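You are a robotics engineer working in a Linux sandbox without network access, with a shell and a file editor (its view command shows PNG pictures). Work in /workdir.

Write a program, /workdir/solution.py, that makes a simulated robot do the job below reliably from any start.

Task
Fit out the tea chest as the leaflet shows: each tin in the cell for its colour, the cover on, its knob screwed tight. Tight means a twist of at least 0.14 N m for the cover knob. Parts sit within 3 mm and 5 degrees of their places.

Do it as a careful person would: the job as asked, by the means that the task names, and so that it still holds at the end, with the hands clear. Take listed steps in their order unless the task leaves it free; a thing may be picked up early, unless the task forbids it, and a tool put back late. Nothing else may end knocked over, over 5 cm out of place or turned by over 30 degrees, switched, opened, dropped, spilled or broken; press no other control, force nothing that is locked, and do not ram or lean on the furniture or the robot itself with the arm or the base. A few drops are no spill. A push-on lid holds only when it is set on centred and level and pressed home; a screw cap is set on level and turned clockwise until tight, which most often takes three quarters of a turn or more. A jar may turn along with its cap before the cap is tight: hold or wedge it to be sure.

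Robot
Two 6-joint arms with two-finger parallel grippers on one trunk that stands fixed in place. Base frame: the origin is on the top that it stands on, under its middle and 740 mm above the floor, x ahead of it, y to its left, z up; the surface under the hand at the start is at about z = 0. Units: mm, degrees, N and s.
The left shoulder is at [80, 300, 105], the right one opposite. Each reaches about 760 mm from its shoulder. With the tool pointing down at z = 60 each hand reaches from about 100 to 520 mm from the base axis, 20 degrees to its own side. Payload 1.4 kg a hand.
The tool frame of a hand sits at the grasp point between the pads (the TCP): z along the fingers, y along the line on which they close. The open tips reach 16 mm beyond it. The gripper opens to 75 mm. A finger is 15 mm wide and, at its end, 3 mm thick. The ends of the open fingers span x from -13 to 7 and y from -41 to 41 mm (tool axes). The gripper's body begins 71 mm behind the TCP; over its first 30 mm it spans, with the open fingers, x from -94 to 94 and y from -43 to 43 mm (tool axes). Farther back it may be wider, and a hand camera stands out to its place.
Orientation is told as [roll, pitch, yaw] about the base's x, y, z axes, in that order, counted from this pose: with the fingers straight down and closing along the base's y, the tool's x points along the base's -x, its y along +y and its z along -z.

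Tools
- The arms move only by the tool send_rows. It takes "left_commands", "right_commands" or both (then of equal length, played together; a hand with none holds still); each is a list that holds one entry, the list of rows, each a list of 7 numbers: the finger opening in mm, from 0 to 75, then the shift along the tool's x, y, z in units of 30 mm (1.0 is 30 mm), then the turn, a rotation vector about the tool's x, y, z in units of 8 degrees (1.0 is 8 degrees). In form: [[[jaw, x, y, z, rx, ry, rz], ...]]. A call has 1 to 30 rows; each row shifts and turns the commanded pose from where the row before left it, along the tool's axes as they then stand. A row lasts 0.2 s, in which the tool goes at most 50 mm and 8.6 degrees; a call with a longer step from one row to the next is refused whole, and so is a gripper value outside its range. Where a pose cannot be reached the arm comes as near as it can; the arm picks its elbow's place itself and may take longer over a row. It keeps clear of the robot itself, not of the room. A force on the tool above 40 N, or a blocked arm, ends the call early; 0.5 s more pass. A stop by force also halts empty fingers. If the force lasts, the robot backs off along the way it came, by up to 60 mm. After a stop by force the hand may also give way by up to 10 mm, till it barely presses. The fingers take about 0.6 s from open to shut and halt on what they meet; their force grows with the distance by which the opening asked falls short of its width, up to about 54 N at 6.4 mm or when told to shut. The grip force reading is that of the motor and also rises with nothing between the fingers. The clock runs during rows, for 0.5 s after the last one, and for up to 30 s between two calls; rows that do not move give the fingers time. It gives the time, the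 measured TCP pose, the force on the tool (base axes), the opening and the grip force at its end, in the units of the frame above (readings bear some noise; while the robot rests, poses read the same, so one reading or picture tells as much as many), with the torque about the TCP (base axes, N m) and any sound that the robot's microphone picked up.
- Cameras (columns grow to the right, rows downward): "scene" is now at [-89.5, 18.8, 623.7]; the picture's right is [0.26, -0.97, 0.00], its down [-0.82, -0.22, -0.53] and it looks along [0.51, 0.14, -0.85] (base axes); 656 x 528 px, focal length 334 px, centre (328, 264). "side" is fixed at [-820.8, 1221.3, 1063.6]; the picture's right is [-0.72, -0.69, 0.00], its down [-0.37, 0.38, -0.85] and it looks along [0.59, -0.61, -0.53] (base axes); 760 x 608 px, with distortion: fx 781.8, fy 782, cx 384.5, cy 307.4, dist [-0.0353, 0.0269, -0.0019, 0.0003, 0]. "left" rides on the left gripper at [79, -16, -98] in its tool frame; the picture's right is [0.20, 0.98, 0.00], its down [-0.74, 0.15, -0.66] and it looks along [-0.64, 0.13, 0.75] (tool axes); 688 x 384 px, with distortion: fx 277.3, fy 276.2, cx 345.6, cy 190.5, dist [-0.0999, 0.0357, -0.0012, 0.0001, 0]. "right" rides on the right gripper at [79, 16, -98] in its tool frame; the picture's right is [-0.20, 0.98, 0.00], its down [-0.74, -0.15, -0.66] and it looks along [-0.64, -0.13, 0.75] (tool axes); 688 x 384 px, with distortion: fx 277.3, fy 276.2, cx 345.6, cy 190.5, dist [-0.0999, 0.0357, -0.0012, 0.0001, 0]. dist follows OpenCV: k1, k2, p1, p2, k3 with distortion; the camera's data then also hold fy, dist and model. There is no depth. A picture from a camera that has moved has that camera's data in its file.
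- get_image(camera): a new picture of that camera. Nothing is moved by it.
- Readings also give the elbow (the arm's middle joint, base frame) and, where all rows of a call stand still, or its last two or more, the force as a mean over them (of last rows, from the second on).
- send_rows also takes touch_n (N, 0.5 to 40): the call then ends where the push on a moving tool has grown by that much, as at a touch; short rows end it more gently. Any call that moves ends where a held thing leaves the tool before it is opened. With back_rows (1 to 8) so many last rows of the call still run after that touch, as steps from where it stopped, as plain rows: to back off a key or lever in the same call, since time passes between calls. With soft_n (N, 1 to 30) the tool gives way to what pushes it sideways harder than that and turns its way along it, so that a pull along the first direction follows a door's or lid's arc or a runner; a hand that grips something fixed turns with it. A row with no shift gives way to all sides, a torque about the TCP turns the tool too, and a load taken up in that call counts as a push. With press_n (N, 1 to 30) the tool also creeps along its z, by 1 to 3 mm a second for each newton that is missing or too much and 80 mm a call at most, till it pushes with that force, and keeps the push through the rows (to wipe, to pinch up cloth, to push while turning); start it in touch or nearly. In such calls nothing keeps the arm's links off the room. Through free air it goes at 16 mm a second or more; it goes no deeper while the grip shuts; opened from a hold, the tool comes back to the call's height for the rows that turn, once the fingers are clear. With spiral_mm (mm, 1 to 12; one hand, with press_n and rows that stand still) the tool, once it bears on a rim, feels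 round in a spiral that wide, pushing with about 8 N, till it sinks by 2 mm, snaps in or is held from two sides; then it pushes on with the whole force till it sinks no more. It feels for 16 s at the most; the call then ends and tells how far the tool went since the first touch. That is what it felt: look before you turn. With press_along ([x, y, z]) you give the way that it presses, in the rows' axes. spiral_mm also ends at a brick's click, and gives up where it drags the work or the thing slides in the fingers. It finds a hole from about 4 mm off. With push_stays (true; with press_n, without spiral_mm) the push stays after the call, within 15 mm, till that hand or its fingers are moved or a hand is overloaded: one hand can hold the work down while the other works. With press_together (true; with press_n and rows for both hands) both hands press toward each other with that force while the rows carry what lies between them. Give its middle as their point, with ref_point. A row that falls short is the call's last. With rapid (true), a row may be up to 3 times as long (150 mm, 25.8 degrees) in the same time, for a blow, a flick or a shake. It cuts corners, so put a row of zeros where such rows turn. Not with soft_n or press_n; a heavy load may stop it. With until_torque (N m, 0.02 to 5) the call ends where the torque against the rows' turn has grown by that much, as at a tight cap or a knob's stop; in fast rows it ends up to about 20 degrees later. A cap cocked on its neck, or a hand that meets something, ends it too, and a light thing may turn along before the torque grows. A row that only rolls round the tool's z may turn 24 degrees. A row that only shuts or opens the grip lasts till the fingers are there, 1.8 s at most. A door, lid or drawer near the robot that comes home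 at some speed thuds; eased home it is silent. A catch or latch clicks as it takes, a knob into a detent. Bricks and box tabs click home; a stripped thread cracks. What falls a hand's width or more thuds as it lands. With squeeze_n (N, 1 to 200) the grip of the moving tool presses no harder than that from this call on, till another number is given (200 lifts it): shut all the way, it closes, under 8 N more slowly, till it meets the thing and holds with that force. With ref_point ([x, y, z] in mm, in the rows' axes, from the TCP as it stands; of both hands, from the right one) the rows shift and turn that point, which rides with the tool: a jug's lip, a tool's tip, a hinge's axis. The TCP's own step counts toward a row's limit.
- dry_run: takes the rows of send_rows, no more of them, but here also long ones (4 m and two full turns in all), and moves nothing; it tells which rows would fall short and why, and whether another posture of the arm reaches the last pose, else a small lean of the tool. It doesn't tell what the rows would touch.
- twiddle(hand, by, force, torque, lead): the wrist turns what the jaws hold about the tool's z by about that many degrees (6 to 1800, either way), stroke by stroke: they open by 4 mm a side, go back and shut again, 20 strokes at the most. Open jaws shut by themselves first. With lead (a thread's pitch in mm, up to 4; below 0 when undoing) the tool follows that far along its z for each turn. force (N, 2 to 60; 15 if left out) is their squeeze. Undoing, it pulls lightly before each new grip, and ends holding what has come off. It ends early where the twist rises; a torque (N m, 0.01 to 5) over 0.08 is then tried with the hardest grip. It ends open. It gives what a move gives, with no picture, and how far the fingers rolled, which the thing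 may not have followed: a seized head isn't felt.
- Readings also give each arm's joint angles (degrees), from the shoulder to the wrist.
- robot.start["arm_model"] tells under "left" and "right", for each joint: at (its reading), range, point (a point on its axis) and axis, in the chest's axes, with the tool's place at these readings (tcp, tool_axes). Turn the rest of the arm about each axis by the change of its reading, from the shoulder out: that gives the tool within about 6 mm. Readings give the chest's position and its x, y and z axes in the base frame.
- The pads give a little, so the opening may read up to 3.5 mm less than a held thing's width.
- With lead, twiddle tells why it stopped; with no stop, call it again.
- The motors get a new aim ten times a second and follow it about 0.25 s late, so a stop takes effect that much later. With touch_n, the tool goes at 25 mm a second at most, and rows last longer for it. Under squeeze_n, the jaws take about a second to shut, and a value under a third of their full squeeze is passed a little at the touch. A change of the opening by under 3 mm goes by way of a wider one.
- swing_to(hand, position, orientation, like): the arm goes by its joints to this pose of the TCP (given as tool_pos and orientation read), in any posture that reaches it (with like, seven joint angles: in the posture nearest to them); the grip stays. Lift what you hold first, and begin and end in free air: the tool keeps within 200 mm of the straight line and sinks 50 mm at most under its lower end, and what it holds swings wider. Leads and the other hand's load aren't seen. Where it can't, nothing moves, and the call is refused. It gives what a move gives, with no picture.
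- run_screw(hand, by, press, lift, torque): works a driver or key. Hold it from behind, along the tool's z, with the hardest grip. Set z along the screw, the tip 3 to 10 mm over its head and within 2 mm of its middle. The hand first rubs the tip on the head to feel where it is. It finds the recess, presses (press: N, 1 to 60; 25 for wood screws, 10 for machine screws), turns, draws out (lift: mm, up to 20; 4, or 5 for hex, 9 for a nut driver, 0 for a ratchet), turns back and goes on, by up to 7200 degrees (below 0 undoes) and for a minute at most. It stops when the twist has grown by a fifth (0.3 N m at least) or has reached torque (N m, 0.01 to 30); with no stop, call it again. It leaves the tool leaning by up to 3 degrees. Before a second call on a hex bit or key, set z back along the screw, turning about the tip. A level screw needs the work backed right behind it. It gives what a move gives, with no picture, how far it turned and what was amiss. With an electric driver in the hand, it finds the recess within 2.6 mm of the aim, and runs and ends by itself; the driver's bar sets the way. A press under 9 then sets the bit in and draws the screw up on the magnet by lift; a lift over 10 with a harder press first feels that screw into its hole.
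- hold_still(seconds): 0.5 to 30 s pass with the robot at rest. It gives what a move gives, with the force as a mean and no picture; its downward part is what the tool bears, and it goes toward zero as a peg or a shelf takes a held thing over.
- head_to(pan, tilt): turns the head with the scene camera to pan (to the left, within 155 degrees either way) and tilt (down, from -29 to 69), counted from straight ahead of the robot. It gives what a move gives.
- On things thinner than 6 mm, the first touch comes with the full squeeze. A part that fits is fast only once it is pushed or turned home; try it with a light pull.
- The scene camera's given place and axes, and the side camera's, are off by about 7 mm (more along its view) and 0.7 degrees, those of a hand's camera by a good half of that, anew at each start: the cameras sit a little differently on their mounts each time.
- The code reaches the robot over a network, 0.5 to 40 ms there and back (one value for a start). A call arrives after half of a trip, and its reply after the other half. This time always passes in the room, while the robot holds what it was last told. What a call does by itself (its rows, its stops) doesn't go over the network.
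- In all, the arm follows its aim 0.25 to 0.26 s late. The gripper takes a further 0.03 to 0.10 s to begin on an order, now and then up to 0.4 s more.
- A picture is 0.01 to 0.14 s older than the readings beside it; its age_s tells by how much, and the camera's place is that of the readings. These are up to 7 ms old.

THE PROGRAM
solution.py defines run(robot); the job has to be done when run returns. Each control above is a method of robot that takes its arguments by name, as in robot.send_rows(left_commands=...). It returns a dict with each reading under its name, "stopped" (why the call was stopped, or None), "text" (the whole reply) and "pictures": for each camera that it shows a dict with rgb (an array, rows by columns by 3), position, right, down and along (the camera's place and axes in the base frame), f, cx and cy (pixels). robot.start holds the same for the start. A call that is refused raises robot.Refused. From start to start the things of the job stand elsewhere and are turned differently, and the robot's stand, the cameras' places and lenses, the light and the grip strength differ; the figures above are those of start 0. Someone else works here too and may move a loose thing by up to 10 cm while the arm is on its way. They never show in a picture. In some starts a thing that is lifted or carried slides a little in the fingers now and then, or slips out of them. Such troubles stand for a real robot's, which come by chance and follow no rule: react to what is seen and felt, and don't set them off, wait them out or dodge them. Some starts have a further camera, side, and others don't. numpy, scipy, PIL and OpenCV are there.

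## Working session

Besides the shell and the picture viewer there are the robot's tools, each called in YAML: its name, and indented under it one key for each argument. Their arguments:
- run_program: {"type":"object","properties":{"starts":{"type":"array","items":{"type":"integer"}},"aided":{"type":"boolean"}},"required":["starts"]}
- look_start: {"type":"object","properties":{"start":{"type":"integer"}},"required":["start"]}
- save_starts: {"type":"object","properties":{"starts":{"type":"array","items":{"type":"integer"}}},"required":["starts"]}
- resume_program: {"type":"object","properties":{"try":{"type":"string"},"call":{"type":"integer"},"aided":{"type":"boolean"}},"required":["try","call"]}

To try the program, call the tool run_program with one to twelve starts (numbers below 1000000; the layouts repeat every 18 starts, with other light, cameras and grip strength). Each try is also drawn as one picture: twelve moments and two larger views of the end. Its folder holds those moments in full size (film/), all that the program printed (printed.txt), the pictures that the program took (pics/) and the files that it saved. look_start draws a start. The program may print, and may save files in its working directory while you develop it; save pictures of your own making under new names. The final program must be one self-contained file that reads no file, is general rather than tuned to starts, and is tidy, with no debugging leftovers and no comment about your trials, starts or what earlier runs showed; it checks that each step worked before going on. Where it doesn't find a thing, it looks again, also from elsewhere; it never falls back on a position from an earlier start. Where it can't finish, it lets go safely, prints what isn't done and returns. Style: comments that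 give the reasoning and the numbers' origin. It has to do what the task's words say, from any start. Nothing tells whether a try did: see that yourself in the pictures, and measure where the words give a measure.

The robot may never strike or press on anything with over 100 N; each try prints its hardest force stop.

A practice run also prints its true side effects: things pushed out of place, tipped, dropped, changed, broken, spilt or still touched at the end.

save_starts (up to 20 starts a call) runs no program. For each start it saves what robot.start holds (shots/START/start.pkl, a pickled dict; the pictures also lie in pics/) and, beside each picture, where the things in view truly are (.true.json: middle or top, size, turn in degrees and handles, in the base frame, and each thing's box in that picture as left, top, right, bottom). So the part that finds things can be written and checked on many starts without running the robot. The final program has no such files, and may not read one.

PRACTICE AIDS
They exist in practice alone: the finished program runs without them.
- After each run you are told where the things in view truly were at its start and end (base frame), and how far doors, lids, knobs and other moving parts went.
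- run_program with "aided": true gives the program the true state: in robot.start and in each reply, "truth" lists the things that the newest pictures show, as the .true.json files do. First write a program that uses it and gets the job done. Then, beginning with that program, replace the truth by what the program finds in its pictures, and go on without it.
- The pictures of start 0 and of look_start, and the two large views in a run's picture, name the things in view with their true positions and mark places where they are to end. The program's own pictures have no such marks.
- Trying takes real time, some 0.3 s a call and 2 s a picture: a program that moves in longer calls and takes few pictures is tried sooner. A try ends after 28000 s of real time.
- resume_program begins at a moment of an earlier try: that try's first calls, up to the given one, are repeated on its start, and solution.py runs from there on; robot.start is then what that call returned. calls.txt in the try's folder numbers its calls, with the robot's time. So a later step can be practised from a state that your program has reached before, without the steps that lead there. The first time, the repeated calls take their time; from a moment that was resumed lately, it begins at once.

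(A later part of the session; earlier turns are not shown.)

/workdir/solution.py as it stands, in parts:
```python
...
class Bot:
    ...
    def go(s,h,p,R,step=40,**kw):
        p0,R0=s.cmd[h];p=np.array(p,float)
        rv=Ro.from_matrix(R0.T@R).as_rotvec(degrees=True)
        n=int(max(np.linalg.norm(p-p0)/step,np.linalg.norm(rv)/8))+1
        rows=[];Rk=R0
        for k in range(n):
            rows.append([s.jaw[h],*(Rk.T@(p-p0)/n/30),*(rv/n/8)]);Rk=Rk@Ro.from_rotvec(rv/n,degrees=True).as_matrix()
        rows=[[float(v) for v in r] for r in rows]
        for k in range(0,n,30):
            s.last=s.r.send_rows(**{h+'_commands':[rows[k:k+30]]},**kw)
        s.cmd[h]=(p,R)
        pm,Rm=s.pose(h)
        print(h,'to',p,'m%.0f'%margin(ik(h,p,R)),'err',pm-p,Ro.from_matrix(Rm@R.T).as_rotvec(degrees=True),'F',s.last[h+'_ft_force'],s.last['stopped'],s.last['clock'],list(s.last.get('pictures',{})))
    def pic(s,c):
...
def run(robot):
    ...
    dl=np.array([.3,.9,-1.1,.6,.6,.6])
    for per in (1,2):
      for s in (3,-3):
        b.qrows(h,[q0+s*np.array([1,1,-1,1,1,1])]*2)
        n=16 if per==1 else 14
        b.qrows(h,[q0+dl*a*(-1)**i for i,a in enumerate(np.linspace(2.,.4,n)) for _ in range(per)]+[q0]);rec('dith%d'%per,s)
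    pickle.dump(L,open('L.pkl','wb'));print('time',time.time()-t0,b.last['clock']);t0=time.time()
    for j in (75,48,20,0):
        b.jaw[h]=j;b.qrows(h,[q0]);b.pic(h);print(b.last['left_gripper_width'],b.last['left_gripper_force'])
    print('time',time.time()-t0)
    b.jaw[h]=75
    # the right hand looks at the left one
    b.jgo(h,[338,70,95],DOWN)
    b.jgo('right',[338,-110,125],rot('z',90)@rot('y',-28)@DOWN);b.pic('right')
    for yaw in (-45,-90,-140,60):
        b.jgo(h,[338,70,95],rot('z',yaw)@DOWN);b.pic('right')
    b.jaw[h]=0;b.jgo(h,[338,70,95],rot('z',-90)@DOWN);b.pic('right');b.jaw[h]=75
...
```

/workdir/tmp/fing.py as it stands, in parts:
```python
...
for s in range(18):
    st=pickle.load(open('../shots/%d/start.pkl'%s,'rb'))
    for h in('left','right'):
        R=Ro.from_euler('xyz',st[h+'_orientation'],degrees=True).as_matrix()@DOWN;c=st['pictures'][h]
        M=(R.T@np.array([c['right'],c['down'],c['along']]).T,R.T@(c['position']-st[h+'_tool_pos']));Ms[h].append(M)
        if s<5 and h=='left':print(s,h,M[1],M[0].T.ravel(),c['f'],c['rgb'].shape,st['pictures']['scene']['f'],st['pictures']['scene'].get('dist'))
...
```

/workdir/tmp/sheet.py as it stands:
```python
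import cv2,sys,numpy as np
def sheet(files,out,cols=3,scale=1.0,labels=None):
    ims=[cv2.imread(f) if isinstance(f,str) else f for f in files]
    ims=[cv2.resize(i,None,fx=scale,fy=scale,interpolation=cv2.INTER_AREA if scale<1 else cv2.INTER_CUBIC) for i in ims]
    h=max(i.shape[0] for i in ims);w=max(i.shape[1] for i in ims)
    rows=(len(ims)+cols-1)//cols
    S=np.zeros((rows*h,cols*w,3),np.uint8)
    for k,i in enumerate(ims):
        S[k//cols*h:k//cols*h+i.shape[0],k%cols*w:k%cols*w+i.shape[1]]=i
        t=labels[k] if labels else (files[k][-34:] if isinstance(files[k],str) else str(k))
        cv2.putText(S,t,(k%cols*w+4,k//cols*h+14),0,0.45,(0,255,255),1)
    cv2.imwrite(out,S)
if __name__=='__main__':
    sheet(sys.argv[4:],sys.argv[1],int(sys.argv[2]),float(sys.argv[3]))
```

```bash
cd /workdir; cat > build.py <<'E'
#!/usr/bin/env python3
"""build.py [final | extra.py ...]: joins src/NN_*.py into solution.py. Lines tagged #DEV and src/*_dev.py are left out of 'final'."""
import glob,sys,re
final='final' in sys.argv[1:]
def join(final,extra=()):
    parts=[]
    for f in sorted(glob.glob('/workdir/src/[0-9]*.py'))+list(extra):
        if final and f.endswith('_dev.py'): continue
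        t=open(f).read()
        if final: t=''.join(l for l in t.splitlines(True) if '#DEV' not in l)
        parts.append(t.strip('\n')+'\n')
    return '\n\n'.join(parts)
open('/workdir/tmp/lib.py','w').write(join(False))
if 'lib' not in sys.argv[1:]:
    open('/workdir/solution.py','w').write(join(final,[a for a in sys.argv[1:] if a!='final']))
E
chmod +x build.py
cat > src/00_head.py <<'E'
"""Fit out the tea chest in the leaflet's order: dividers, tins, cover, knob.

Units are mm, degrees, N and s. A pose is a 4 x 4 matrix in the base frame.
"""
import itertools
import math

import cv2
import numpy as np
from scipy.ndimage import gaussian_filter1d, maximum_filter1d
from scipy.optimize import least_squares
E
cat > src/10_geometry.py <<'E'
# ---------------------------------------------------------------- geometry

X, Y, Z = np.eye(3)


def spin(vector):
    """The rotation matrix of a rotation vector given in degrees."""
    return cv2.Rodrigues(np.radians(np.asarray(vector, float)))[0]


def spin_of(matrix):
    """The rotation vector of a matrix, in degrees."""
    sine = np.array([matrix[2, 1] - matrix[1, 2], matrix[0, 2] - matrix[2, 0],
                     matrix[1, 0] - matrix[0, 1]]) / 2
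    if length(sine) < 1e-3 and np.trace(matrix) > 0:  # OpenCV rounds tiny turns to zero
        return np.degrees(sine)
    return np.degrees(cv2.Rodrigues(np.ascontiguousarray(matrix))[0].ravel())


def length(vector):
    return np.linalg.norm(vector, axis=-1)


def unit(vector):
    vector = np.asarray(vector, float)
    return vector / (length(vector)[..., None] + 1e-12)


def heading(vector):
    return math.degrees(math.atan2(vector[1], vector[0]))


def angle_between(a, b):
    return math.degrees(math.acos(np.clip(unit(a) @ unit(b), -1, 1)))


def frame(position=(0, 0, 0), axes=None):
    pose = np.eye(4)
    pose[:3, 3] = position
    if axes is not None:
        pose[:3, :3] = axes
    return pose


def inverse(pose):
    return frame(-pose[:3, 3] @ pose[:3, :3], pose[:3, :3].T)


def carry(pose, points):
    """Points given in a pose's own axes, in the axes that the pose is given in."""
    return np.asarray(points, float) @ pose[:3, :3].T + pose[:3, 3]


def nudged(pose, change):
    """A pose after a shift and a turn (six numbers), both in its own axes."""
    return pose @ frame(change[:3], spin(change[3:6]))


def change_between(a, b):
    """The change that nudges pose a into pose b."""
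    step = inverse(a) @ b
    return np.r_[step[:3, 3], spin_of(step[:3, :3])]


def raised(pose, height):
    return frame(height * Z) @ pose


def circle(count, first=0.0, last=360.0):
    """Unit vectors in the x-y plane, spread evenly over an arc."""
    angles = np.radians(first + (last - first) * (np.arange(count) + 0.5) / count)
    return np.c_[np.cos(angles), np.sin(angles), np.zeros(count)]


class Solid:
    """A box, or a cylinder along z, given by its middle and its half sizes."""

    def __init__(self, middle, half, is_round=False):
        self.middle = np.array(middle, float)
        self.half = np.array(half, float)
        self.is_round = is_round

    def distance(self, points):
        """How far points are from the surface; negative inside."""
        local = np.abs(points - self.middle)
        if self.is_round:
            over = np.stack([np.hypot(local[..., 0], local[..., 1]) - self.half[0],
                             local[..., 2] - self.half[2]], -1)
        else:
            over = local - self.half
        return length(np.maximum(over, 0)) + np.minimum(over.max(-1), 0)

    def hides(self, eye, points, grow):
        """Whether the solid, grown on all sides, cuts the lines from an eye to points."""
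        start, way, half = eye - self.middle, points - eye + 1e-9, self.half + grow
        ends = np.array([(-half - start) / way, (half - start) / way])
        enter, leave = ends.min(0).max(-1), ends.max(0).min(-1)
        if self.is_round:
            square = (way[..., :2] ** 2).sum(-1)
            nearest = -(way[..., :2] @ start[:2]) / square
            spread = nearest ** 2 - (start[:2] @ start[:2] - half[0] ** 2) / square
            spread = np.sqrt(np.maximum(spread, 0))
            enter, leave = np.maximum(enter, nearest - spread), np.minimum(leave, nearest + spread)
        return np.maximum(enter, 0) < np.minimum(leave, 1)

    def skin(self, gap=20.0):
        """Points on the surface, at most about a gap apart."""
        steps = [np.linspace(-1, 1, int(2 * half / gap) + 2) for half in self.half]
        if self.is_round:
            points = np.vstack([circle(12) + z * Z for z in steps[2]] + [Z, -Z])
        else:
            points = np.array(list(itertools.product(*steps)))
            points = points[np.abs(points).max(1) == 1]
        return self.middle + points * self.half
E
cat > src/30_vision.py <<'E'
# ---------------------------------------------------------------- measuring in pictures

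# What a mark of a model looks like in a picture.
OUTLINE, DARK_INSIDE, LIGHT_INSIDE, CREASE, LIGHT_LINE, DARK_LINE, ANY_LINE = range(7)


def marks(points, tangents, outward, kind):
    """Marks are rows of ten numbers: a point, its edge's direction, the way out, the kind."""
    rows = np.empty((len(points), 10))
    rows[:, :3], rows[:, 3:6], rows[:, 6:9], rows[:, 9] = points, tangents, outward, kind
    return rows


def line_marks(a, b, outward, kind, gap=5.0):
    a, b = np.array(a, float), np.array(b, float)
    count = max(2, int(length(b - a) / gap))
    return marks(a + np.outer((np.arange(count) + 0.5) / count, b - a), unit(b - a), outward, kind)


def ring_marks(middle, radius, kind, count, first=0.0, last=360.0, outward=None):
    spokes = circle(count, first, last)
    return marks(middle + radius * spokes, np.cross(Z, spokes),
                 spokes if outward is None else outward, kind)


def outline_marks(solid, eye, kind=OUTLINE, gap=5.0):
    """The outline of a solid as an eye sees it."""
    eye = eye - solid.middle
    rows = [np.empty((0, 10))]
    if solid.is_round:
        radius, height = solid.half[0], solid.half[2]
        facing = heading(eye)
        spread = math.degrees(math.acos(min(1, radius / (length(eye[:2]) + 1e-9))))
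        for end in (1, -1):
            # Of a face in view the far arc is outline, of a hidden face the near arc.
            in_view = end * eye[2] > height
            first, last = (spread, 360 - spread) if in_view else (-spread, spread)
            rows.append(ring_marks(solid.middle + end * height * Z, radius, kind,
                                   int(math.radians(last - first) * radius / gap),
                                   facing + first, facing + last, None if in_view else end * Z))
            if spread > 15:
                spoke = circle(1, facing + end * spread, facing + end * spread)[0]
                side = solid.middle + radius * spoke
                rows.append(line_marks(side - height * Z, side + height * Z, spoke, kind, gap))
        return np.vstack(rows)
    for along, one, other in ((X, Y, Z), (Y, Z, X), (Z, X, Y)):
        for a, b in itertools.product((one, -one), (other, -other)):
            sees_a, sees_b = (eye @ n > abs(solid.half @ n) for n in (a, b))
            if sees_a != sees_b:
                middle, reach = solid.middle + (a + b) * solid.half, along * solid.half
                rows.append(line_marks(middle - reach, middle + reach, a + b, kind, gap))
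    return np.vstack(rows)


def sample(image, pixels):
    """An image's values at pixel places of any array shape."""
    flat = np.clip(pixels, -1e4, 1e4).astype(np.float32).reshape(-1, 2)
    count = len(flat)
    grid = np.resize(flat, (count // 1024 + 1, 1024, 2))  # remap wants a picture-like map
    values = cv2.remap(image, grid, None, cv2.INTER_LINEAR, borderMode=cv2.BORDER_REPLICATE)
    return values.reshape(-1, *image.shape[2:])[:count].reshape(pixels.shape[:-1] + image.shape[2:])


class View:
    """A picture with its lens and the best known pose of its camera."""

    def __init__(self, picture, pose=None):
        self.pose = self.stated_pose(picture) if pose is None else pose
        self.focal = np.array([picture["f"], picture.get("fy", picture["f"])])
        self.centre = np.array([picture["cx"], picture["cy"]]) - 0.5  # to pixel middles
        self.lens = np.array(picture.get("dist", np.zeros(5)), float)
        self.size = np.array(picture["rgb"].shape[1::-1])
        self.rgb = self.balanced(picture["rgb"].astype(np.float32) / 255)
        self.hsv = cv2.cvtColor(cv2.GaussianBlur(self.rgb, (0, 0), 0.8), cv2.COLOR_RGB2HSV)
        self.screens = []  # the robot's own parts, which may stand in the way

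    @staticmethod
    def stated_pose(picture):
        axes = np.array([picture["right"], picture["down"], picture["along"]], float).T
        return frame(picture["position"], spin(spin_of(axes)))

    def balanced(self, rgb):
        """Takes out the colour cast. The board and the worktop are grey and white, and
        they make up most of the brighter half of what is seen of the work area."""
        ground = np.mgrid[60:560:12, -560:620:12, 0:1].reshape(3, -1).T
        seen = sample(rgb, self.project(ground[self.shows(ground)]))
        if len(seen) < 30:
            seen = rgb[::8, ::8].reshape(-1, 3)
        seen = seen[seen.min(1) >= np.percentile(seen.min(1), 60)]
        return rgb * (0.65 / np.maximum(np.median(seen, 0), 0.1)).astype(np.float32)

    @property
    def eye(self):
        return self.pose[:3, 3]

    def project(self, points):
        local = (np.asarray(points, float) - self.eye) @ self.pose[:3, :3]
        depth = np.maximum(local[..., 2], 1e-3)
        x, y = np.clip(local[..., 0] / depth, -9, 9), np.clip(local[..., 1] / depth, -9, 9)
        k1, k2, p1, p2, k3 = self.lens
        square = np.minimum(x * x + y * y, 3)  # the lens formula folds back outside the picture
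        gain = 1 + square * (k1 + square * (k2 + square * k3))
        return self.centre + self.focal * np.stack(
            [x * gain + 2 * p1 * x * y + p2 * (square + 2 * x * x),
             y * gain + p1 * (square + 2 * y * y) + 2 * p2 * x * y], -1)

    def on_level(self, pixels, height):
        """Where the rays through pixels meet a level plane (far away if they never do)."""
        plain = (np.asarray(pixels, float).reshape(-1, 1, 2) - self.centre) / self.focal
        plain = cv2.undistortPoints(plain, np.eye(3), self.lens).reshape(-1, 2)
        rays = np.c_[plain, np.ones(len(plain))] @ self.pose[:3, :3].T
        return self.eye + rays * ((height - self.eye[2]) / np.minimum(rays[:, 2], -1e-3))[:, None]

    def shows(self, points, others=(), grow=2.0):
        """Which points lie in the picture and behind none of the other things."""
        pixels = self.project(points)
        seen = ((pixels > 4) & (pixels < self.size - 5)).all(-1)
        for other in others:
            seen &= ~other.hides(self.eye, points, grow)
        return seen


class Trace:
    """A thing's marks in one view, with the picture's profile across each of them."""

    STEP = 0.5  # px between the samples of a profile

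    def __init__(self, view, thing, pose, others, reach):
        eye = carry(inverse(pose), view.eye)
        rows = thing.marks(eye)
        seen = view.shows(carry(pose, rows[:, :3]), [*others, *view.screens])
        for solid in thing.opaque:
            seen &= ~solid.hides(eye, rows[:, :3], -0.4)
        rows = rows[seen]
        self.points, self.kinds = rows[:, :3], rows[:, 9].astype(int)

        def drift(ways):
            return (view.project(carry(pose, self.points + 0.01 * ways)) - self.pixels) / 0.01

        self.pixels = view.project(carry(pose, self.points))
        normals = unit(drift(rows[:, 3:6])[:, ::-1] * [1, -1])
        self.normals = normals * np.sign((normals * drift(rows[:, 6:9])).sum(1) + 1e-9)[:, None]
        # How many pixels each mark moves outward for each mm and degree of the pose.
        ways = [X, Y, Z] + [np.radians(np.cross(axis, self.points)) for axis in (X, Y, Z)]
        self.slopes = np.stack([(drift(way) * self.normals).sum(1) for way in ways], 1)
        self.offsets = np.arange(-round(reach) - 4, round(reach) + 4.1, self.STEP)
        self.rate(view, thing)

    def rate(self, view, thing):
        """Scores each place on each profile from 0 to 1 for how well it fits the mark's kind."""
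        places = self.pixels[:, None] + self.offsets[:, None] * self.normals[:, None]
        aside = self.normals[:, None, ::-1] * [1, -1]
        colours = sum(sample(view.rgb, places + k * aside) for k in (-1, 0, 1)) / 3
        # A camera blurs light, not grey values, so edges are placed with gamma 2.2 undone.
        edge = length(gaussian_filter1d(colours ** 2.2, 1.6, 1, order=1))
        logs = np.log(colours + 0.08)
        step = gaussian_filter1d(logs, 1.6, 1, order=1) / self.STEP
        bend = gaussian_filter1d(logs - logs.mean(1, keepdims=True), 2.2, 1, order=2) / self.STEP ** 2
        like = sample(thing.likeness(view), places)
        inside, outside = np.roll(like, 5, 1), np.roll(like, -5, 1)
        slant = 0.5 * length(step)  # the shoulder of a step is no line
        strengths = np.array([length(step) * inside * (1 - thing.distinct * outside),
                              1.7 * step.mean(2), -1.7 * step.mean(2), length(step),
                              -1.7 * bend.mean(2) - slant, 1.7 * bend.mean(2) - slant,
                              length(bend) - slant])
        each = np.arange(len(self.kinds))
        self.strength = np.maximum(strengths[self.kinds, each], 0)
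        self.strength[:, :6] = self.strength[:, -6:] = 0
        # A change of 3 % a pixel is about three times the cameras' grain.
        self.score = self.strength ** 2 / (self.strength ** 2 + 0.03 ** 2)
        self.sharp = np.where((self.kinds < LIGHT_LINE)[:, None], edge, length(bend))
        self.rising = np.tanh(8 * step.mean(2)) * (self.kinds < LIGHT_LINE)[:, None]

    def support(self, changes, slack):
        """The summed score of the marks for each of many changes of the pose."""
        score = self.score * np.sqrt(self.strength / (maximum_filter1d(self.strength, 9, 1) + 1e-6))
        score = gaussian_filter1d(maximum_filter1d(score, 1 + 2 * int(slack), 1), slack, 1)
        at = np.rint((changes @ self.slopes.T - self.offsets[0]) / self.STEP).astype(int)
        return score[np.arange(len(score)), np.clip(at, 0, len(self.offsets) - 1)].sum(1)

    def peaks(self, width):
        """For each mark: the offset of its best edge nearby, its score, and its sense."""
        each = np.arange(len(self.kinds))
        at = (self.strength * np.exp(-0.5 * (self.offsets / width) ** 2)).argmax(1)
        score, rising = self.score[each, at], self.rising[each, at]
        around = np.clip(at, 4, len(self.offsets) - 5)[:, None] + np.arange(-3, 4)
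        at = around[each, self.sharp[each[:, None], around].argmax(1)]
        low, top, high = (self.sharp[each, at + k] for k in (-1, 0, 1))
        between = np.clip((high - low) / (2 * np.maximum(2 * top - low - high, 1e-9)), -0.5, 0.5)
        return self.offsets[at] + between * self.STEP, score, rising


class Fit:
    """A thing's pose, fitted to its edges in some views.

    doubt: how far off the first guess may be (one sigma, in the thing's own axes).
    Afterwards, count tells how many marks were found where the pose puts them, share
    which part of the marks in view that is, and spread the covariance of the pose.
    """

    NOISE = 0.5  # px; thrice the scatter of a mark, as neighbouring marks err together

    def __init__(self, thing, views, guess, doubt, others=()):
        self.thing, self.views, self.others = thing, views, others
        self.guess, self.doubt = guess, np.array(doubt, float)
        self.pose, self.count, self.share = guess, 0, 0.0
        self.spread = np.diag(self.doubt ** 2)
        for scale in (1.0, 0.3):
            self.search(scale)
        for width in (2.0, 1.5, 1.2):
            self.polish(width)
        sketch(self)  #DEV

    def traces(self, reach):
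        traces = [Trace(view, self.thing, self.pose, self.others, reach) for view in self.views]
        return [trace for trace in traces if len(trace.kinds)]

    def search(self, scale):
        """Tries many poses at once and closes in on the best, so stray edges don't mislead."""
        slopes = [trace.slopes for trace in self.traces(1)]
        if not slopes:
            return
        slopes = np.vstack(slopes)
        traces = self.traces(np.clip(2.5 * scale * length(slopes * self.doubt).max(), 3, 45))
        so_far = change_between(self.guess, self.pose)
        dice = np.random.default_rng(0)
        changes = dice.normal(size=(2500, 6)) * self.doubt * scale * 1.2
        for _ in range(6):
            slack = np.clip((changes @ slopes.T).std(0).mean() / 2.5, 1, 6)
            worth = sum(trace.support(changes, slack) for trace in traces)
            worth -= 0.004 * len(slopes) * (((so_far + changes) / self.doubt) ** 2).sum(1)
            best = changes[np.argsort(-worth)[:25]]
            scatter = dice.normal(size=(700, 25)) @ (best - best.mean(0)) / 5
            changes = np.vstack([best, best[dice.integers(10, size=700)] + 0.7 * scatter])
        self.pose = nudged(self.pose, best[0])

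    def polish(self, width):
        """Robust least squares. A seventh unknown takes up how far light bleeds into dark."""
        traces = self.traces(4)
        if not traces:
            return
        offsets, scores, rising = np.hstack([trace.peaks(width) for trace in traces])
        slopes = np.c_[np.vstack([trace.slopes for trace in traces]), rising]
        firmness = 1 / np.r_[self.doubt, 0.15] ** 2
        so_far = np.r_[change_between(self.guess, self.pose), 0]
        change = np.zeros(7)
        for _ in range(6):
            misses = offsets - slopes @ change
            weights = scores / (1 + (misses / (0.7 * width)) ** 2) ** 2 / self.NOISE ** 2
            spread = np.linalg.inv(slopes.T * weights @ slopes + np.diag(firmness))
            change = spread @ (slopes.T @ (weights * offsets) - firmness * so_far)
        self.pose, self.spread = nudged(self.pose, change), spread[:6, :6]
        self.found = (np.abs(misses) < 1.2) & (scores > 0.4)
        self.kinds = np.hstack([trace.kinds for trace in traces])
        self.count, self.share = int(self.found.sum()), float(self.found.mean())
E
cat > src/20_kinematics.py <<'E'
# ---------------------------------------------------------------- the arm's build
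# Link lengths and joint ranges are those of robot.start["arm_model"]. The right arm and
# hand mirror the left ones; side is 1 for left and -1 for right.

LOWEST = np.array([-148.0, -88, 2, -88, 2, -118])
HIGHEST = np.array([173.0, 118, 175, 88, 178, 118])
UPPER_ARM, FOREARM, WRIST = 264.0, np.array([245.0, 0, 60]), 74.0
WRIST_TO_TCP = np.array([44.0, 0, 166.3])  # in the tool's axes
TOOL_AHEAD = np.array([[0, 0, 1.0], [0, 1, 0], [-1, 0, 0]])
TOOL_DOWN = np.diag([-1.0, 1, -1])
OPEN, TIP = 75.0, 16.0  # the full opening; how far the tips reach beyond the TCP


def shoulder(side):
    return np.array([60.0, 300.0 * side, 105.0])


def links(side, joints):
    """A point on each joint's axis, these axes, and the tool's pose."""
    hinges = (-side * Z, Y, Y, Y, side * Z, -side * X)
    reaches = (20 * X, UPPER_ARM * Z, FOREARM, WRIST * X, 0 * X, 0 * X)
    point, axes, points, directions = shoulder(side), np.eye(3), [], []
    for hinge, reach, angle in zip(hinges, reaches, joints - np.array([0, 0, 90, 0, 90, 0])):
        points.append(point)
        directions.append(axes @ hinge)
        axes = axes @ spin(hinge * angle)
        point = point + axes @ reach
    axes = axes @ TOOL_AHEAD
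    return np.array(points), np.array(directions), frame(point + axes @ WRIST_TO_TCP, axes)


def tool_pose(side, joints):
    return links(side, joints)[2]


def levers(side, joints, point=None):
    """How far a point on the tool (the TCP if none) goes for one degree of each joint."""
    points, axes, tool = links(side, joints)
    return np.radians(np.cross(axes, (tool[:3, 3] if point is None else point) - points)).T


def joints_for(side, pose):
    """The elbow-up joint angles for a pose, whatever their ranges; None beyond reach."""
    wrist = carry(pose, -WRIST_TO_TCP) - shoulder(side)
    swing = heading(wrist)
    rest = spin(-swing * Z) @ pose[:3, :3] @ TOOL_AHEAD.T  # pitch, then yaw, then roll
    pitch = (math.atan2(-rest[2, 0], rest[0, 0]) + math.pi / 2) % math.tau - math.pi / 2
    yaw = math.degrees(math.asin(np.clip(rest[1, 0], -1, 1)))
    roll = math.degrees(math.atan2(-rest[1, 2], rest[1, 1]))
    out = math.hypot(*wrist[:2]) - 20 - WRIST * math.cos(pitch)
    up = wrist[2] + WRIST * math.sin(pitch)
    fore = math.hypot(*FOREARM)
    cosine = (out ** 2 + up ** 2 - UPPER_ARM ** 2 - fore ** 2) / (2 * UPPER_ARM * fore)
    if abs(cosine) > 1:
        return None
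    bend = math.acos(cosine)
    lift = math.degrees(math.atan2(out, up)
                        - math.atan2(fore * math.sin(bend), UPPER_ARM + fore * cosine))
    elbow = math.degrees(bend + math.atan2(FOREARM[2], FOREARM[0]))
    return np.array([-side * swing, lift, elbow, math.degrees(pitch) - lift - elbow + 90,
                     90 + side * yaw, -side * roll])


def leeway(joints):
    """How many degrees are left to the nearest end of a joint's range."""
    if joints is None:
        return -99.0
    # The elbow is straight at 14 degrees; near that, the arm can't follow a line.
    return min((joints - LOWEST).min(), (HIGHEST - joints).min(), joints[2] - 25)


def weight_torques(points, axes, tool):
    """The N m that the links' weight puts on each joint. The masses are rough guesses for
    an arm of this size: they only shape the sag, whose size is fitted."""
    middles = np.array([points[1], points[1:3].mean(0), points[2:4].mean(0), points[4],
                        points[4] + 20 * tool[:3, 2], points[4] + tool[:3, :3] @ [15, 0, 70]])
    masses = np.triu(np.tile([0.1, 1.4, 1.0, 0.45, 0.35, 0.7], (6, 1)))
    moments = masses @ middles - masses.sum(1)[:, None] * points
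    return 9.81e-3 * (moments[:, 0] * axes[:, 1] - moments[:, 1] * axes[:, 0])


def camera_mount(side):
    """The hand camera's stated pose in the tool's axes."""
    axes = np.array([[0.2027 * side, 0.9792, 0], [-0.7387, 0.153 * side, -0.6564],
                     [-0.6428, 0.1329 * side, 0.7544]]).T
    return frame([78.6, -16.3 * side, -98.0], spin(spin_of(axes)))
E
cat > tmp/col.py <<'E'
import pickle,json,sys
from lib import *
from collections import defaultdict
np.set_printoptions(precision=2,suppress=True,linewidth=170)
S=defaultdict(list)
def add(v,things):
    for t in things:
        if 'box' not in t or t['tilt']>20: continue
        c=np.array(t['centre']);n=t['name'].replace(' tea tin','')
        if 'tin' in t['name']: P={'top':c+35*Z+15*circle(16),'side':c+np.outer([-15,-10,0,10,28],Z)+24*unit((v.eye-c)*[1,1,0])}
        elif 'knob' in n: P={'':c+12*Z+5*circle(8)}
        elif 'divider' in n: P={'':c+10*Z+np.outer([-40,-20,20,40],Y)}
        elif n=='tea chest': P={'':c+[-62,0,5]+np.outer([-90,-70,70,90],Y),'floor':c+[10,0,-15]+np.outer([-56,0,56],Y)}
        elif n=='chest cover': P={'':c+35*Z+9*circle(8)}
        else: P={'':c+[-140,0,-3]+np.outer([-150,-56,0,56,150],Y)}
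        for k,p in P.items():
            if v.shows(p).all():
                m=np.median(sample(v.rgb,v.project(p)),0);h=cv2.cvtColor(m[None,None],cv2.COLOR_RGB2HSV)[0,0];h[0]=(h[0]+30)%360-30;S[n+' '+k].append(h)
for s in range(18):
    st=pickle.load(open('../shots/%d/start.pkl'%s,'rb'));T=json.load(open('../shots/%d/pics/000_scene.true.json'%s))['things']
    v=View(st['pictures']['scene']);B=[t for t in T if 'box' in t and ('tin' in t['name'] or 'knob' in t['name'])]
    P=np.array([t['centre'] for t in B]);uv=np.array([[(t['box'][0]+t['box'][2])/2,(t['box'][1]+t['box'][3])/2] for t in B]);p0=v.pose
    def r(x): v.pose=nudged(p0,x);return np.r_[(v.project(P)-uv).ravel(),x/[7,7,7,.7,.7,.7]]
    r(least_squares(r,np.zeros(6),loss='cauchy').x);add(v,T)
for k,a in S.items():
    a=np.array(a);print('%-16s'%k,len(a),'H',np.percentile(a[:,0],[15,50,85]).round(),'S',np.percentile(a[:,1],[15,50,85]),'V',np.percentile(a[:,2],[15,50,85]))
E
./build.py lib; cd tmp; python3 col.py
```

```text
long divider     18 H [34. 34. 35.] S [0.36 0.41 0.45] V [0.38 0.44 0.48]
short divider    52 H [33. 34. 35.] S [0.25 0.46 0.58] V [0.36 0.46 0.6 ]
breakfast top    17 H [ 8. 10. 11.] S [0.66 0.85 0.91] V [0.4  0.52 0.61]
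breakfast side   17 H [ 6.  8. 11.] S [0.53 0.77 0.84] V [0.37 0.43 0.53]
ginger top       17 H [26. 29. 30.] S [0.64 0.81 0.87] V [0.61 0.67 0.72]
ginger side      17 H [23. 26. 29.] S [0.5  0.76 0.91] V [0.5  0.56 0.59]
lemon top        17 H [45. 46. 47.] S [0.6  0.71 0.84] V [0.56 0.67 0.71]
lemon side       17 H [44. 45. 47.] S [0.62 0.8  0.9 ] V [0.51 0.55 0.61]
mint top         14 H [111. 113. 115.] S [0.33 0.49 0.57] V [0.34 0.42 0.47]
mint side        14 H [ 79. 103. 112.] S [0.2  0.44 0.53] V [0.23 0.31 0.44]
jasmine top      15 H [ 28.  36. 202.] S [0.   0.03 0.09] V [0.54 0.67 0.72]
jasmine side     15 H [30. 36. 40.] S [0.06 0.1  0.11] V [0.46 0.55 0.58]
earl grey top    16 H [212. 214. 216.] S [0.54 0.65 0.78] V [0.29 0.46 0.54]
earl grey side   16 H [214. 215. 217.] S [0.59 0.66 0.69] V [0.27 0.33 0.42]
berry top        17 H [276. 281. 292.] S [0.27 0.47 0.51] V [0.34 0.39 0.45]
berry side       17 H [268. 281. 285.] S [0.13 0.45 0.47] V [0.25 0.31 0.44]
assam top        17 H [21. 28. 35.] S [0.13 0.16 0.29] V [0.09 0.12 0.14]
assam side       17 H [19. 30. 40.] S [0.09 0.14 0.17] V [0.08 0.13 0.22]
chest cover      18 H [30. 36. 39.] S [0.23 0.53 0.87] V [0.26 0.34 0.4 ]
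cover knob       17 H [24. 25. 28.] S [0.36 0.4  0.47] V [0.39 0.42 0.47]
tea chest        13 H [24. 26. 27.] S [0.52 0.57 0.59] V [0.2  0.22 0.25]
tea chest floor  13 H [25. 25. 27.] S [0.37 0.43 0.45] V [0.36 0.38 0.41]
prep board       13 H [ 29. 207. 219.] S [0.02 0.03 0.05] V [0.51 0.56 0.57]
sugar pot lid    1 H [34. 34. 34.] S [0.3 0.3 0.3] V [0.55 0.55 0.55]
```

```bash
cd /workdir; cat > src/40_things.py <<'E'
# ---------------------------------------------------------------- the things
# Sizes are the parts' own, measured in calibrated pictures. A colour is given as ranges of
# hue, saturation and value in a balanced picture, in which the worktop has the value 0.65.

BOARD_TOP = 8.0
FLOOR, RIM = 10.0, 50.0  # of the chest, over its foot
PITCH = 56.0             # from cell to cell


def within(values, low, high, soft):
    """1 inside a range, fading to 0 over a soft border."""
    return np.clip(1 + np.minimum(values - low, high - values) / soft, 0, 1)


def colour_match(hsv, colour):
    hues, saturations, values = colour
    match = within(hsv[..., 1], *saturations, 0.12) * within(np.log(hsv[..., 2] + 1e-3), *np.log(values), 0.35)
    if hues:
        off = (hsv[..., 0] - np.mean(hues) + 180) % 360 - 180
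        match = match * within(np.abs(off), 0, np.ptp(hues) / 2, 3 + np.ptp(hues) / 4)
    return match.astype(np.float32)


class Thing:
    """Something with a pose (None while that is unknown), a shape and a look."""

    solids = ()
    colour = None
    distinct = 0.7  # how firmly an outline must have another colour outside

    def __init__(self, name, pose=None, solids=None):
        self.name, self.pose = name, pose
        if solids:
            self.solids = solids

    @property
    def opaque(self):
        return self.solids

    @property
    def place(self):
        return self.pose[:3, 3]

    def distance(self, points):
        local = carry(inverse(self.pose), points)
        return np.min([solid.distance(local) for solid in self.solids], 0)

    def hides(self, eye, points, grow):
        back = inverse(self.pose)
        eye, points = carry(back, eye), carry(back, points)
        return np.any([solid.hides(eye, points, grow) for solid in self.opaque], 0)

    def skin(self):
        return np.vstack([solid.skin() for solid in self.solids])

    def marks(self, eye):
        return np.vstack([outline_marks(solid, eye) for solid in self.solids])

    def likeness(self, view):
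        """For each pixel, how much it looks like this thing, from 0 to 1."""
        if self.colour not in view.matches:
            view.matches[self.colour] = colour_match(view.hsv, self.colour)
        return view.matches[self.colour]


class Chest(Thing):
    """Its origin is the middle of its foot; x points to the back row, y to the red end."""

    solids = (Solid((0, 0, 5), (72, 128, 5)),
              *[Solid((58 * s, 0, 30), (4, 118, 20)) for s in (1, -1)],
              *[Solid((0, 114 * s, 30), (62, 4, 20)) for s in (1, -1)])
    colour = ((15, 35), (0.28, 0.9), (0.04, 0.55))
    dots = np.array([[PITCH * row, PITCH * (1.5 - cell), FLOOR]
                     for row in (0.5, -0.5) for cell in range(4)])
    DOT_RADIUS = 15.6

    def marks(self, eye):
        rows = [ring_marks(dot, self.DOT_RADIUS, LIGHT_INSIDE, 20) for dot in self.dots]
        rows.append(outline_marks(self.solids[0], eye))
        walls = outline_marks(Solid((0, 0, 30), (62, 118, 20)), eye)
        # Where the walls stand before the plinth, wood meets wood and shows no edge.
        behind = eye + 3 * (walls[:, :3] - eye)
        return np.vstack(rows + [walls[~self.solids[0].hides(eye, behind, 1.5)]])


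class Divider(Thing):
    """Its origin is its middle; x runs along it, z is up when it stands in the chest."""

    colour = ((28, 42), (0.22, 0.8), (0.18, 0.9))
    HALF_HEIGHT = 19.0

    def __init__(self, name, span):
        super().__init__(name, solids=[Solid((0, 0, 0), (span / 2, 2, self.HALF_HEIGHT))])
        self.half = span / 2

    def marks(self, eye):
        return outline_marks(self.solids[0], eye, gap=3.0)
E
cat > src/45_dev.py <<'E'
import pickle, time, os
np.set_printoptions(precision=2, suppress=True, linewidth=200)
DEV = dict(n=0, sketch=False, dir='.', clock=0, calls=0)


def note(*a):
    with open(DEV['dir'] + '/log.txt', 'a') as f:
        print('[%d %.0f]' % (DEV['calls'], DEV['clock']), *a, file=f)


def drawn(fit, view, s=2):
    im = cv2.resize((np.clip(view.rgb[..., ::-1] * 1.2, 0, 1) ** .8 * 255).astype(np.uint8), None, fx=s, fy=s, interpolation=cv2.INTER_CUBIC)
    t = Trace(view, fit.thing, fit.pose, fit.others, 4)
    if len(t.kinds):
        o, sc, _ = t.peaks(1.2)
        for p, a, b in zip(t.pixels, o, sc):
            cv2.circle(im, tuple(int(v) for v in ((p + .5) * s - .5) * 16), 16, (0, 255, 0) if abs(a) < 1.2 and b > .4 else (0, 0, 255), -1, cv2.LINE_AA, 4)
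    cv2.putText(im, '%s n%d %.2f' % (fit.thing.name, fit.count, fit.share), (5, im.shape[0] - 8), 0, .8, (0, 255, 255), 2)
    return im


def sketch(fit):
    if DEV['sketch']:
        DEV['n'] += 1
        cv2.imwrite('%s/f%03d_%03d_%s.jpg' % (DEV['dir'], DEV['calls'], DEV['n'], fit.thing.name.replace(' ', '')), drawn(fit, fit.views[-1]), [cv2.IMWRITE_JPEG_QUALITY, 85])
E
sed -i 's/        self.screens = \[\]  # the robot/        self.matches = {}\n&/' src/30_vision.py
cat > tmp/fing2.py <<'E'
from lib import *
from sheet import sheet
import glob
class F(Thing):
    colour=(None,(0,.3),(.02,.4));opaque=()
    def __init__(s,V,w,side): s.name='f';s.V=V;s.w=w;s.side=side
    def marks(s,eye):
        rows=[]
        for k in(1,-1):
            V=(s.V+[0,s.w/2,0])*[1,k,1]
            def L(a,b,o,n,f0=.08,f1=.92): return marks(V[a]+np.outer(np.linspace(f0,f1,n),V[b]-V[a]),unit(V[b]-V[a]),o,DARK_INSIDE)
            rows+=[L(2,3,k*Y,10),L(3,4,k*Y,14),L(0,2,Z,2,.4,.6)]
            if s.w>60: rows+=[L(0,1,-k*Y,6,.2,.8),L(1,5,-k*Y,18)]
        return np.vstack(rows)
V=np.array([[5,0,15.5],[-6,0,15.5],[5,2.2,15],[5,7,-10],[6.5,19.7,-46],[-40,0,-30]],float)
D=[]
for s in range(18):
    st=pickle.load(open('../shots/%d/start.pkl'%s,'rb'))
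    for h,sd in(('left',1),('right',-1)): D.append((len(D),st['pictures'][h],75,sd))
for k in(0,1,2,3,12,10,11):
    d=pickle.load(open('../runs/005_start4/p%02d_left.pkl'%k,'rb'))
    for _ in range(4 if k<4 else 1): D.append((8,d['r']['pictures']['left'],d['last']['left_gripper_width'],1))
views=[]
for i,p,w,sd in D: v=View(p);v.pose=camera_mount(sd);views.append(v)
C=frame([78.6,0,-98])
poses=[Fit(F(V,w,sd),[v],np.eye(4),[2.5,2.5,2.5,.4,.4,.4]).pose for (i,p,w,sd),v in zip(D[:36],views)]
sv=np.array([[1,.01,.5],[1,.01,.5],[1,1,1],[2,2,2],[3,3,3],[5,.01,.1]]).ravel();V0=V.copy()
for it in range(8):
    N=18+6*36;H=np.zeros((N,N));b=np.zeros(N);rs=[]
    for (i,p,w,sd),v in zip(D,views):
        t=Trace(v,F(V,w,sd),poses[i],(),4);o,sc,_=t.peaks(2 if it<3 else 1)
        J=[((v.project(carry(poses[i],F(V+.01*e.reshape(6,3),w,sd).marks(0)[:,:3]))-t.pixels)*t.normals).sum(1)*100 for e in np.eye(18)]
        J=np.c_[np.array(J).T,t.slopes];wt=sc/(1+(o/(2 if it<3 else .6))**2)**2/.4**2;ix=np.r_[0:18,18+6*i:24+6*i];H[np.ix_(ix,ix)]+=J.T*wt@J;b[ix]+=J.T@(wt*o);rs.append(o)
    for i in range(36):
        M=camera_mount(D[i][3]);f=lambda x:change_between(M,inverse(nudged(poses[i],x))@M)/[2.5,2.5,2.5,.3,.3,.3]
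        r=f(np.zeros(6));J=np.array([(f(e*.01)-r)*100 for e in np.eye(6)]).T;ix=np.r_[18+6*i:24+6*i];H[np.ix_(ix,ix)]+=J.T@J;b[ix]-=J.T@r
    H[:18,:18]+=np.diag(1/sv**2);b[:18]-=(V-V0).ravel()/sv**2
    s=np.linalg.solve(H,b);V=V+s[:18].reshape(6,3);poses=[nudged(p,s[18+6*i:24+6*i]) for i,p in enumerate(poses)]
print(V,np.median(np.abs(np.hstack(rs))));print(np.median(rs[:36],0))
E=np.array([change_between(camera_mount(D[i][3]),inverse(poses[i])@camera_mount(D[i][3])) for i in range(36)]);print(E.mean(0),E.std(0))
for i in(8,9,14,15):
    M=camera_mount(D[i][3]);T=inverse(poses[i])@M;print(spin_of(T[:3,:3]@M[:3,:3].T),T[:3,3]-M[:3,3])
E
./build.py lib; cd tmp; python3 fing2.py
```

```text
[[  5.04  -0.    15.48]
 [ -7.54  -0.01  15.27]
 [  6.38   2.37  15.18]
 [  7.67   6.59 -14.11]
 [  8.68  18.96 -46.22]
 [-39.36   0.01 -30.  ]] 0.15984117984771729
[-0.02  0.03 -0.   -0.01 -0.04 -0.06 -0.04 -0.05 -0.08 -0.04  0.04  0.01  0.04  0.02  0.03  0.01 -0.    0.01  0.01 -0.01 -0.01  0.01 -0.02  0.01 -0.1  -0.08 -0.01  0.03  0.03  0.03  0.02 -0.08 -0.69
 -0.51 -0.11 -0.02  0.15  0.18  0.18  0.16  0.08 -0.   -0.05 -0.13 -0.11 -0.16 -0.15 -0.17 -0.19 -0.21  0.06  0.08  0.1   0.09  0.04  0.05  0.07  0.03 -0.01  0.04  0.05  0.02  0.01  0.02  0.01  0.06
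 -0.01  0.02 -0.03 -0.   -0.    0.01 -0.02  0.01 -0.01  0.02 -0.09  0.03  0.08  0.11  0.15  0.11 -0.25 -0.12 -0.01  0.23  0.28  0.34  0.31  0.2   0.11  0.06  0.07 -0.02 -0.06 -0.07 -0.11 -0.1  -0.42
 -0.38]
[-0.78  0.05  0.46  0.05 -0.09 -0.04] [2.56 2.22 4.63 0.28 0.24 0.35]
[ 0.77 -0.19 -0.1 ] [ 0.39 -0.54 -2.89]
[ 0.28 -0.29 -0.07] [-1.43 -2.91  2.42]
[-0.02  0.15  0.07] [-3.55  1.47 -0.39]
[-0.45 -0.03  0.42] [-4.74 -2.    2.53]
```

```bash
cd /workdir/tmp; python3 - <<'E'
import re
s=open('fing2.py').read()
s=s.replace("V=(s.V+[0,s.w/2,0])*[1,k,1]","V=((s.V[:6] if k*(s.side if MIR else 1)>0 else s.V[6:])+[0,s.w/2,0])*[1,k,1]").replace("import glob","import glob,sys;MIR=int(sys.argv[1])")
s=s.replace("D=[]\n","V=np.array([[5,0,15.5],[-7.5,0,15.3],[6.4,2.4,15.2],[7.6,6.6,-14],[8.6,19,-46],[-39.4,0,-30]]*2,float);D=[]\n",1).replace("[5,.01,.1]]).ravel()","[5,.01,.1]]*2).ravel()")
s=s.replace("N=18+","N=36+").replace("reshape(6,3)","reshape(12,3)").replace("np.eye(18)","np.eye(36)").replace("0:18,","0:36,").replace("18+6*i:24+6*i","36+6*i:42+6*i").replace(":18",":36")
s=s.replace("print(np.median(rs[:36],0))","").replace("print(E.mean(0),E.std(0))","print(E[::2].mean(0),E[1::2].mean(0),E.std(0))").replace("print(V,","print(np.c_[V[:6],V[6:]],")
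open('fing3.py','w').write(s)
E
python3 fing3.py 0; python3 fing3.py 1
```

```text
[[  5.    -0.    15.29   4.91  -0.    15.76]
 [ -7.43  -0.01  14.92  -7.91  -0.01  15.66]
 [  6.38   2.34  15.19   6.72   2.24  14.65]
 [  7.75   6.55 -14.25   7.83   6.54 -14.31]
 [  9.01  18.53 -46.16   8.52  19.08 -45.97]
 [-39.21   0.01 -30.   -39.08   0.01 -30.  ]] 0.16276951879262924
[ 0.18 -0.17  0.17  0.07 -0.2  -0.2 ] [-1.89  0.36  0.27  0.03  0.06  0.21] [2.59 2.34 4.7  0.26 0.24 0.35]
[ 0.65 -0.21 -0.2 ] [ 0.41 -0.9  -2.85]
[ 0.24 -0.28 -0.05] [-1.42 -2.95  2.3 ]
[-0.06  0.08  0.1 ] [-3.39  1.48 -0.37]
[-0.49  0.02  0.45] [-4.79 -2.01  2.39]
[[  4.91  -0.    15.89   5.16  -0.    15.45]
 [ -7.64  -0.    15.68  -9.64  -0.    14.78]
 [  7.21   1.55  14.07   7.85   2.06  13.14]
 [  7.77   6.   -13.78   7.89   6.88 -14.18]
 [  8.71  18.41 -46.22   8.02  19.92 -45.62]
 [-40.91   0.   -30.   -34.03   0.   -30.  ]] 0.12275135144591331
[-0.33 -0.3   0.41  0.11 -0.1  -0.05] [-1.34 -0.03  0.43 -0.09 -0.09 -0.05] [2.5  2.4  4.63 0.29 0.2  0.3 ]
[ 0.38 -0.26 -0.34] [ 0.22 -1.88 -2.15]
[ 0.52 -0.29 -0.08] [-1.48 -2.27  2.81]
[-0.24  0.21  0.13] [-3.62  0.94 -0.17]
[-0.24  0.01  0.4 ] [-4.84 -1.42  2.84]
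```

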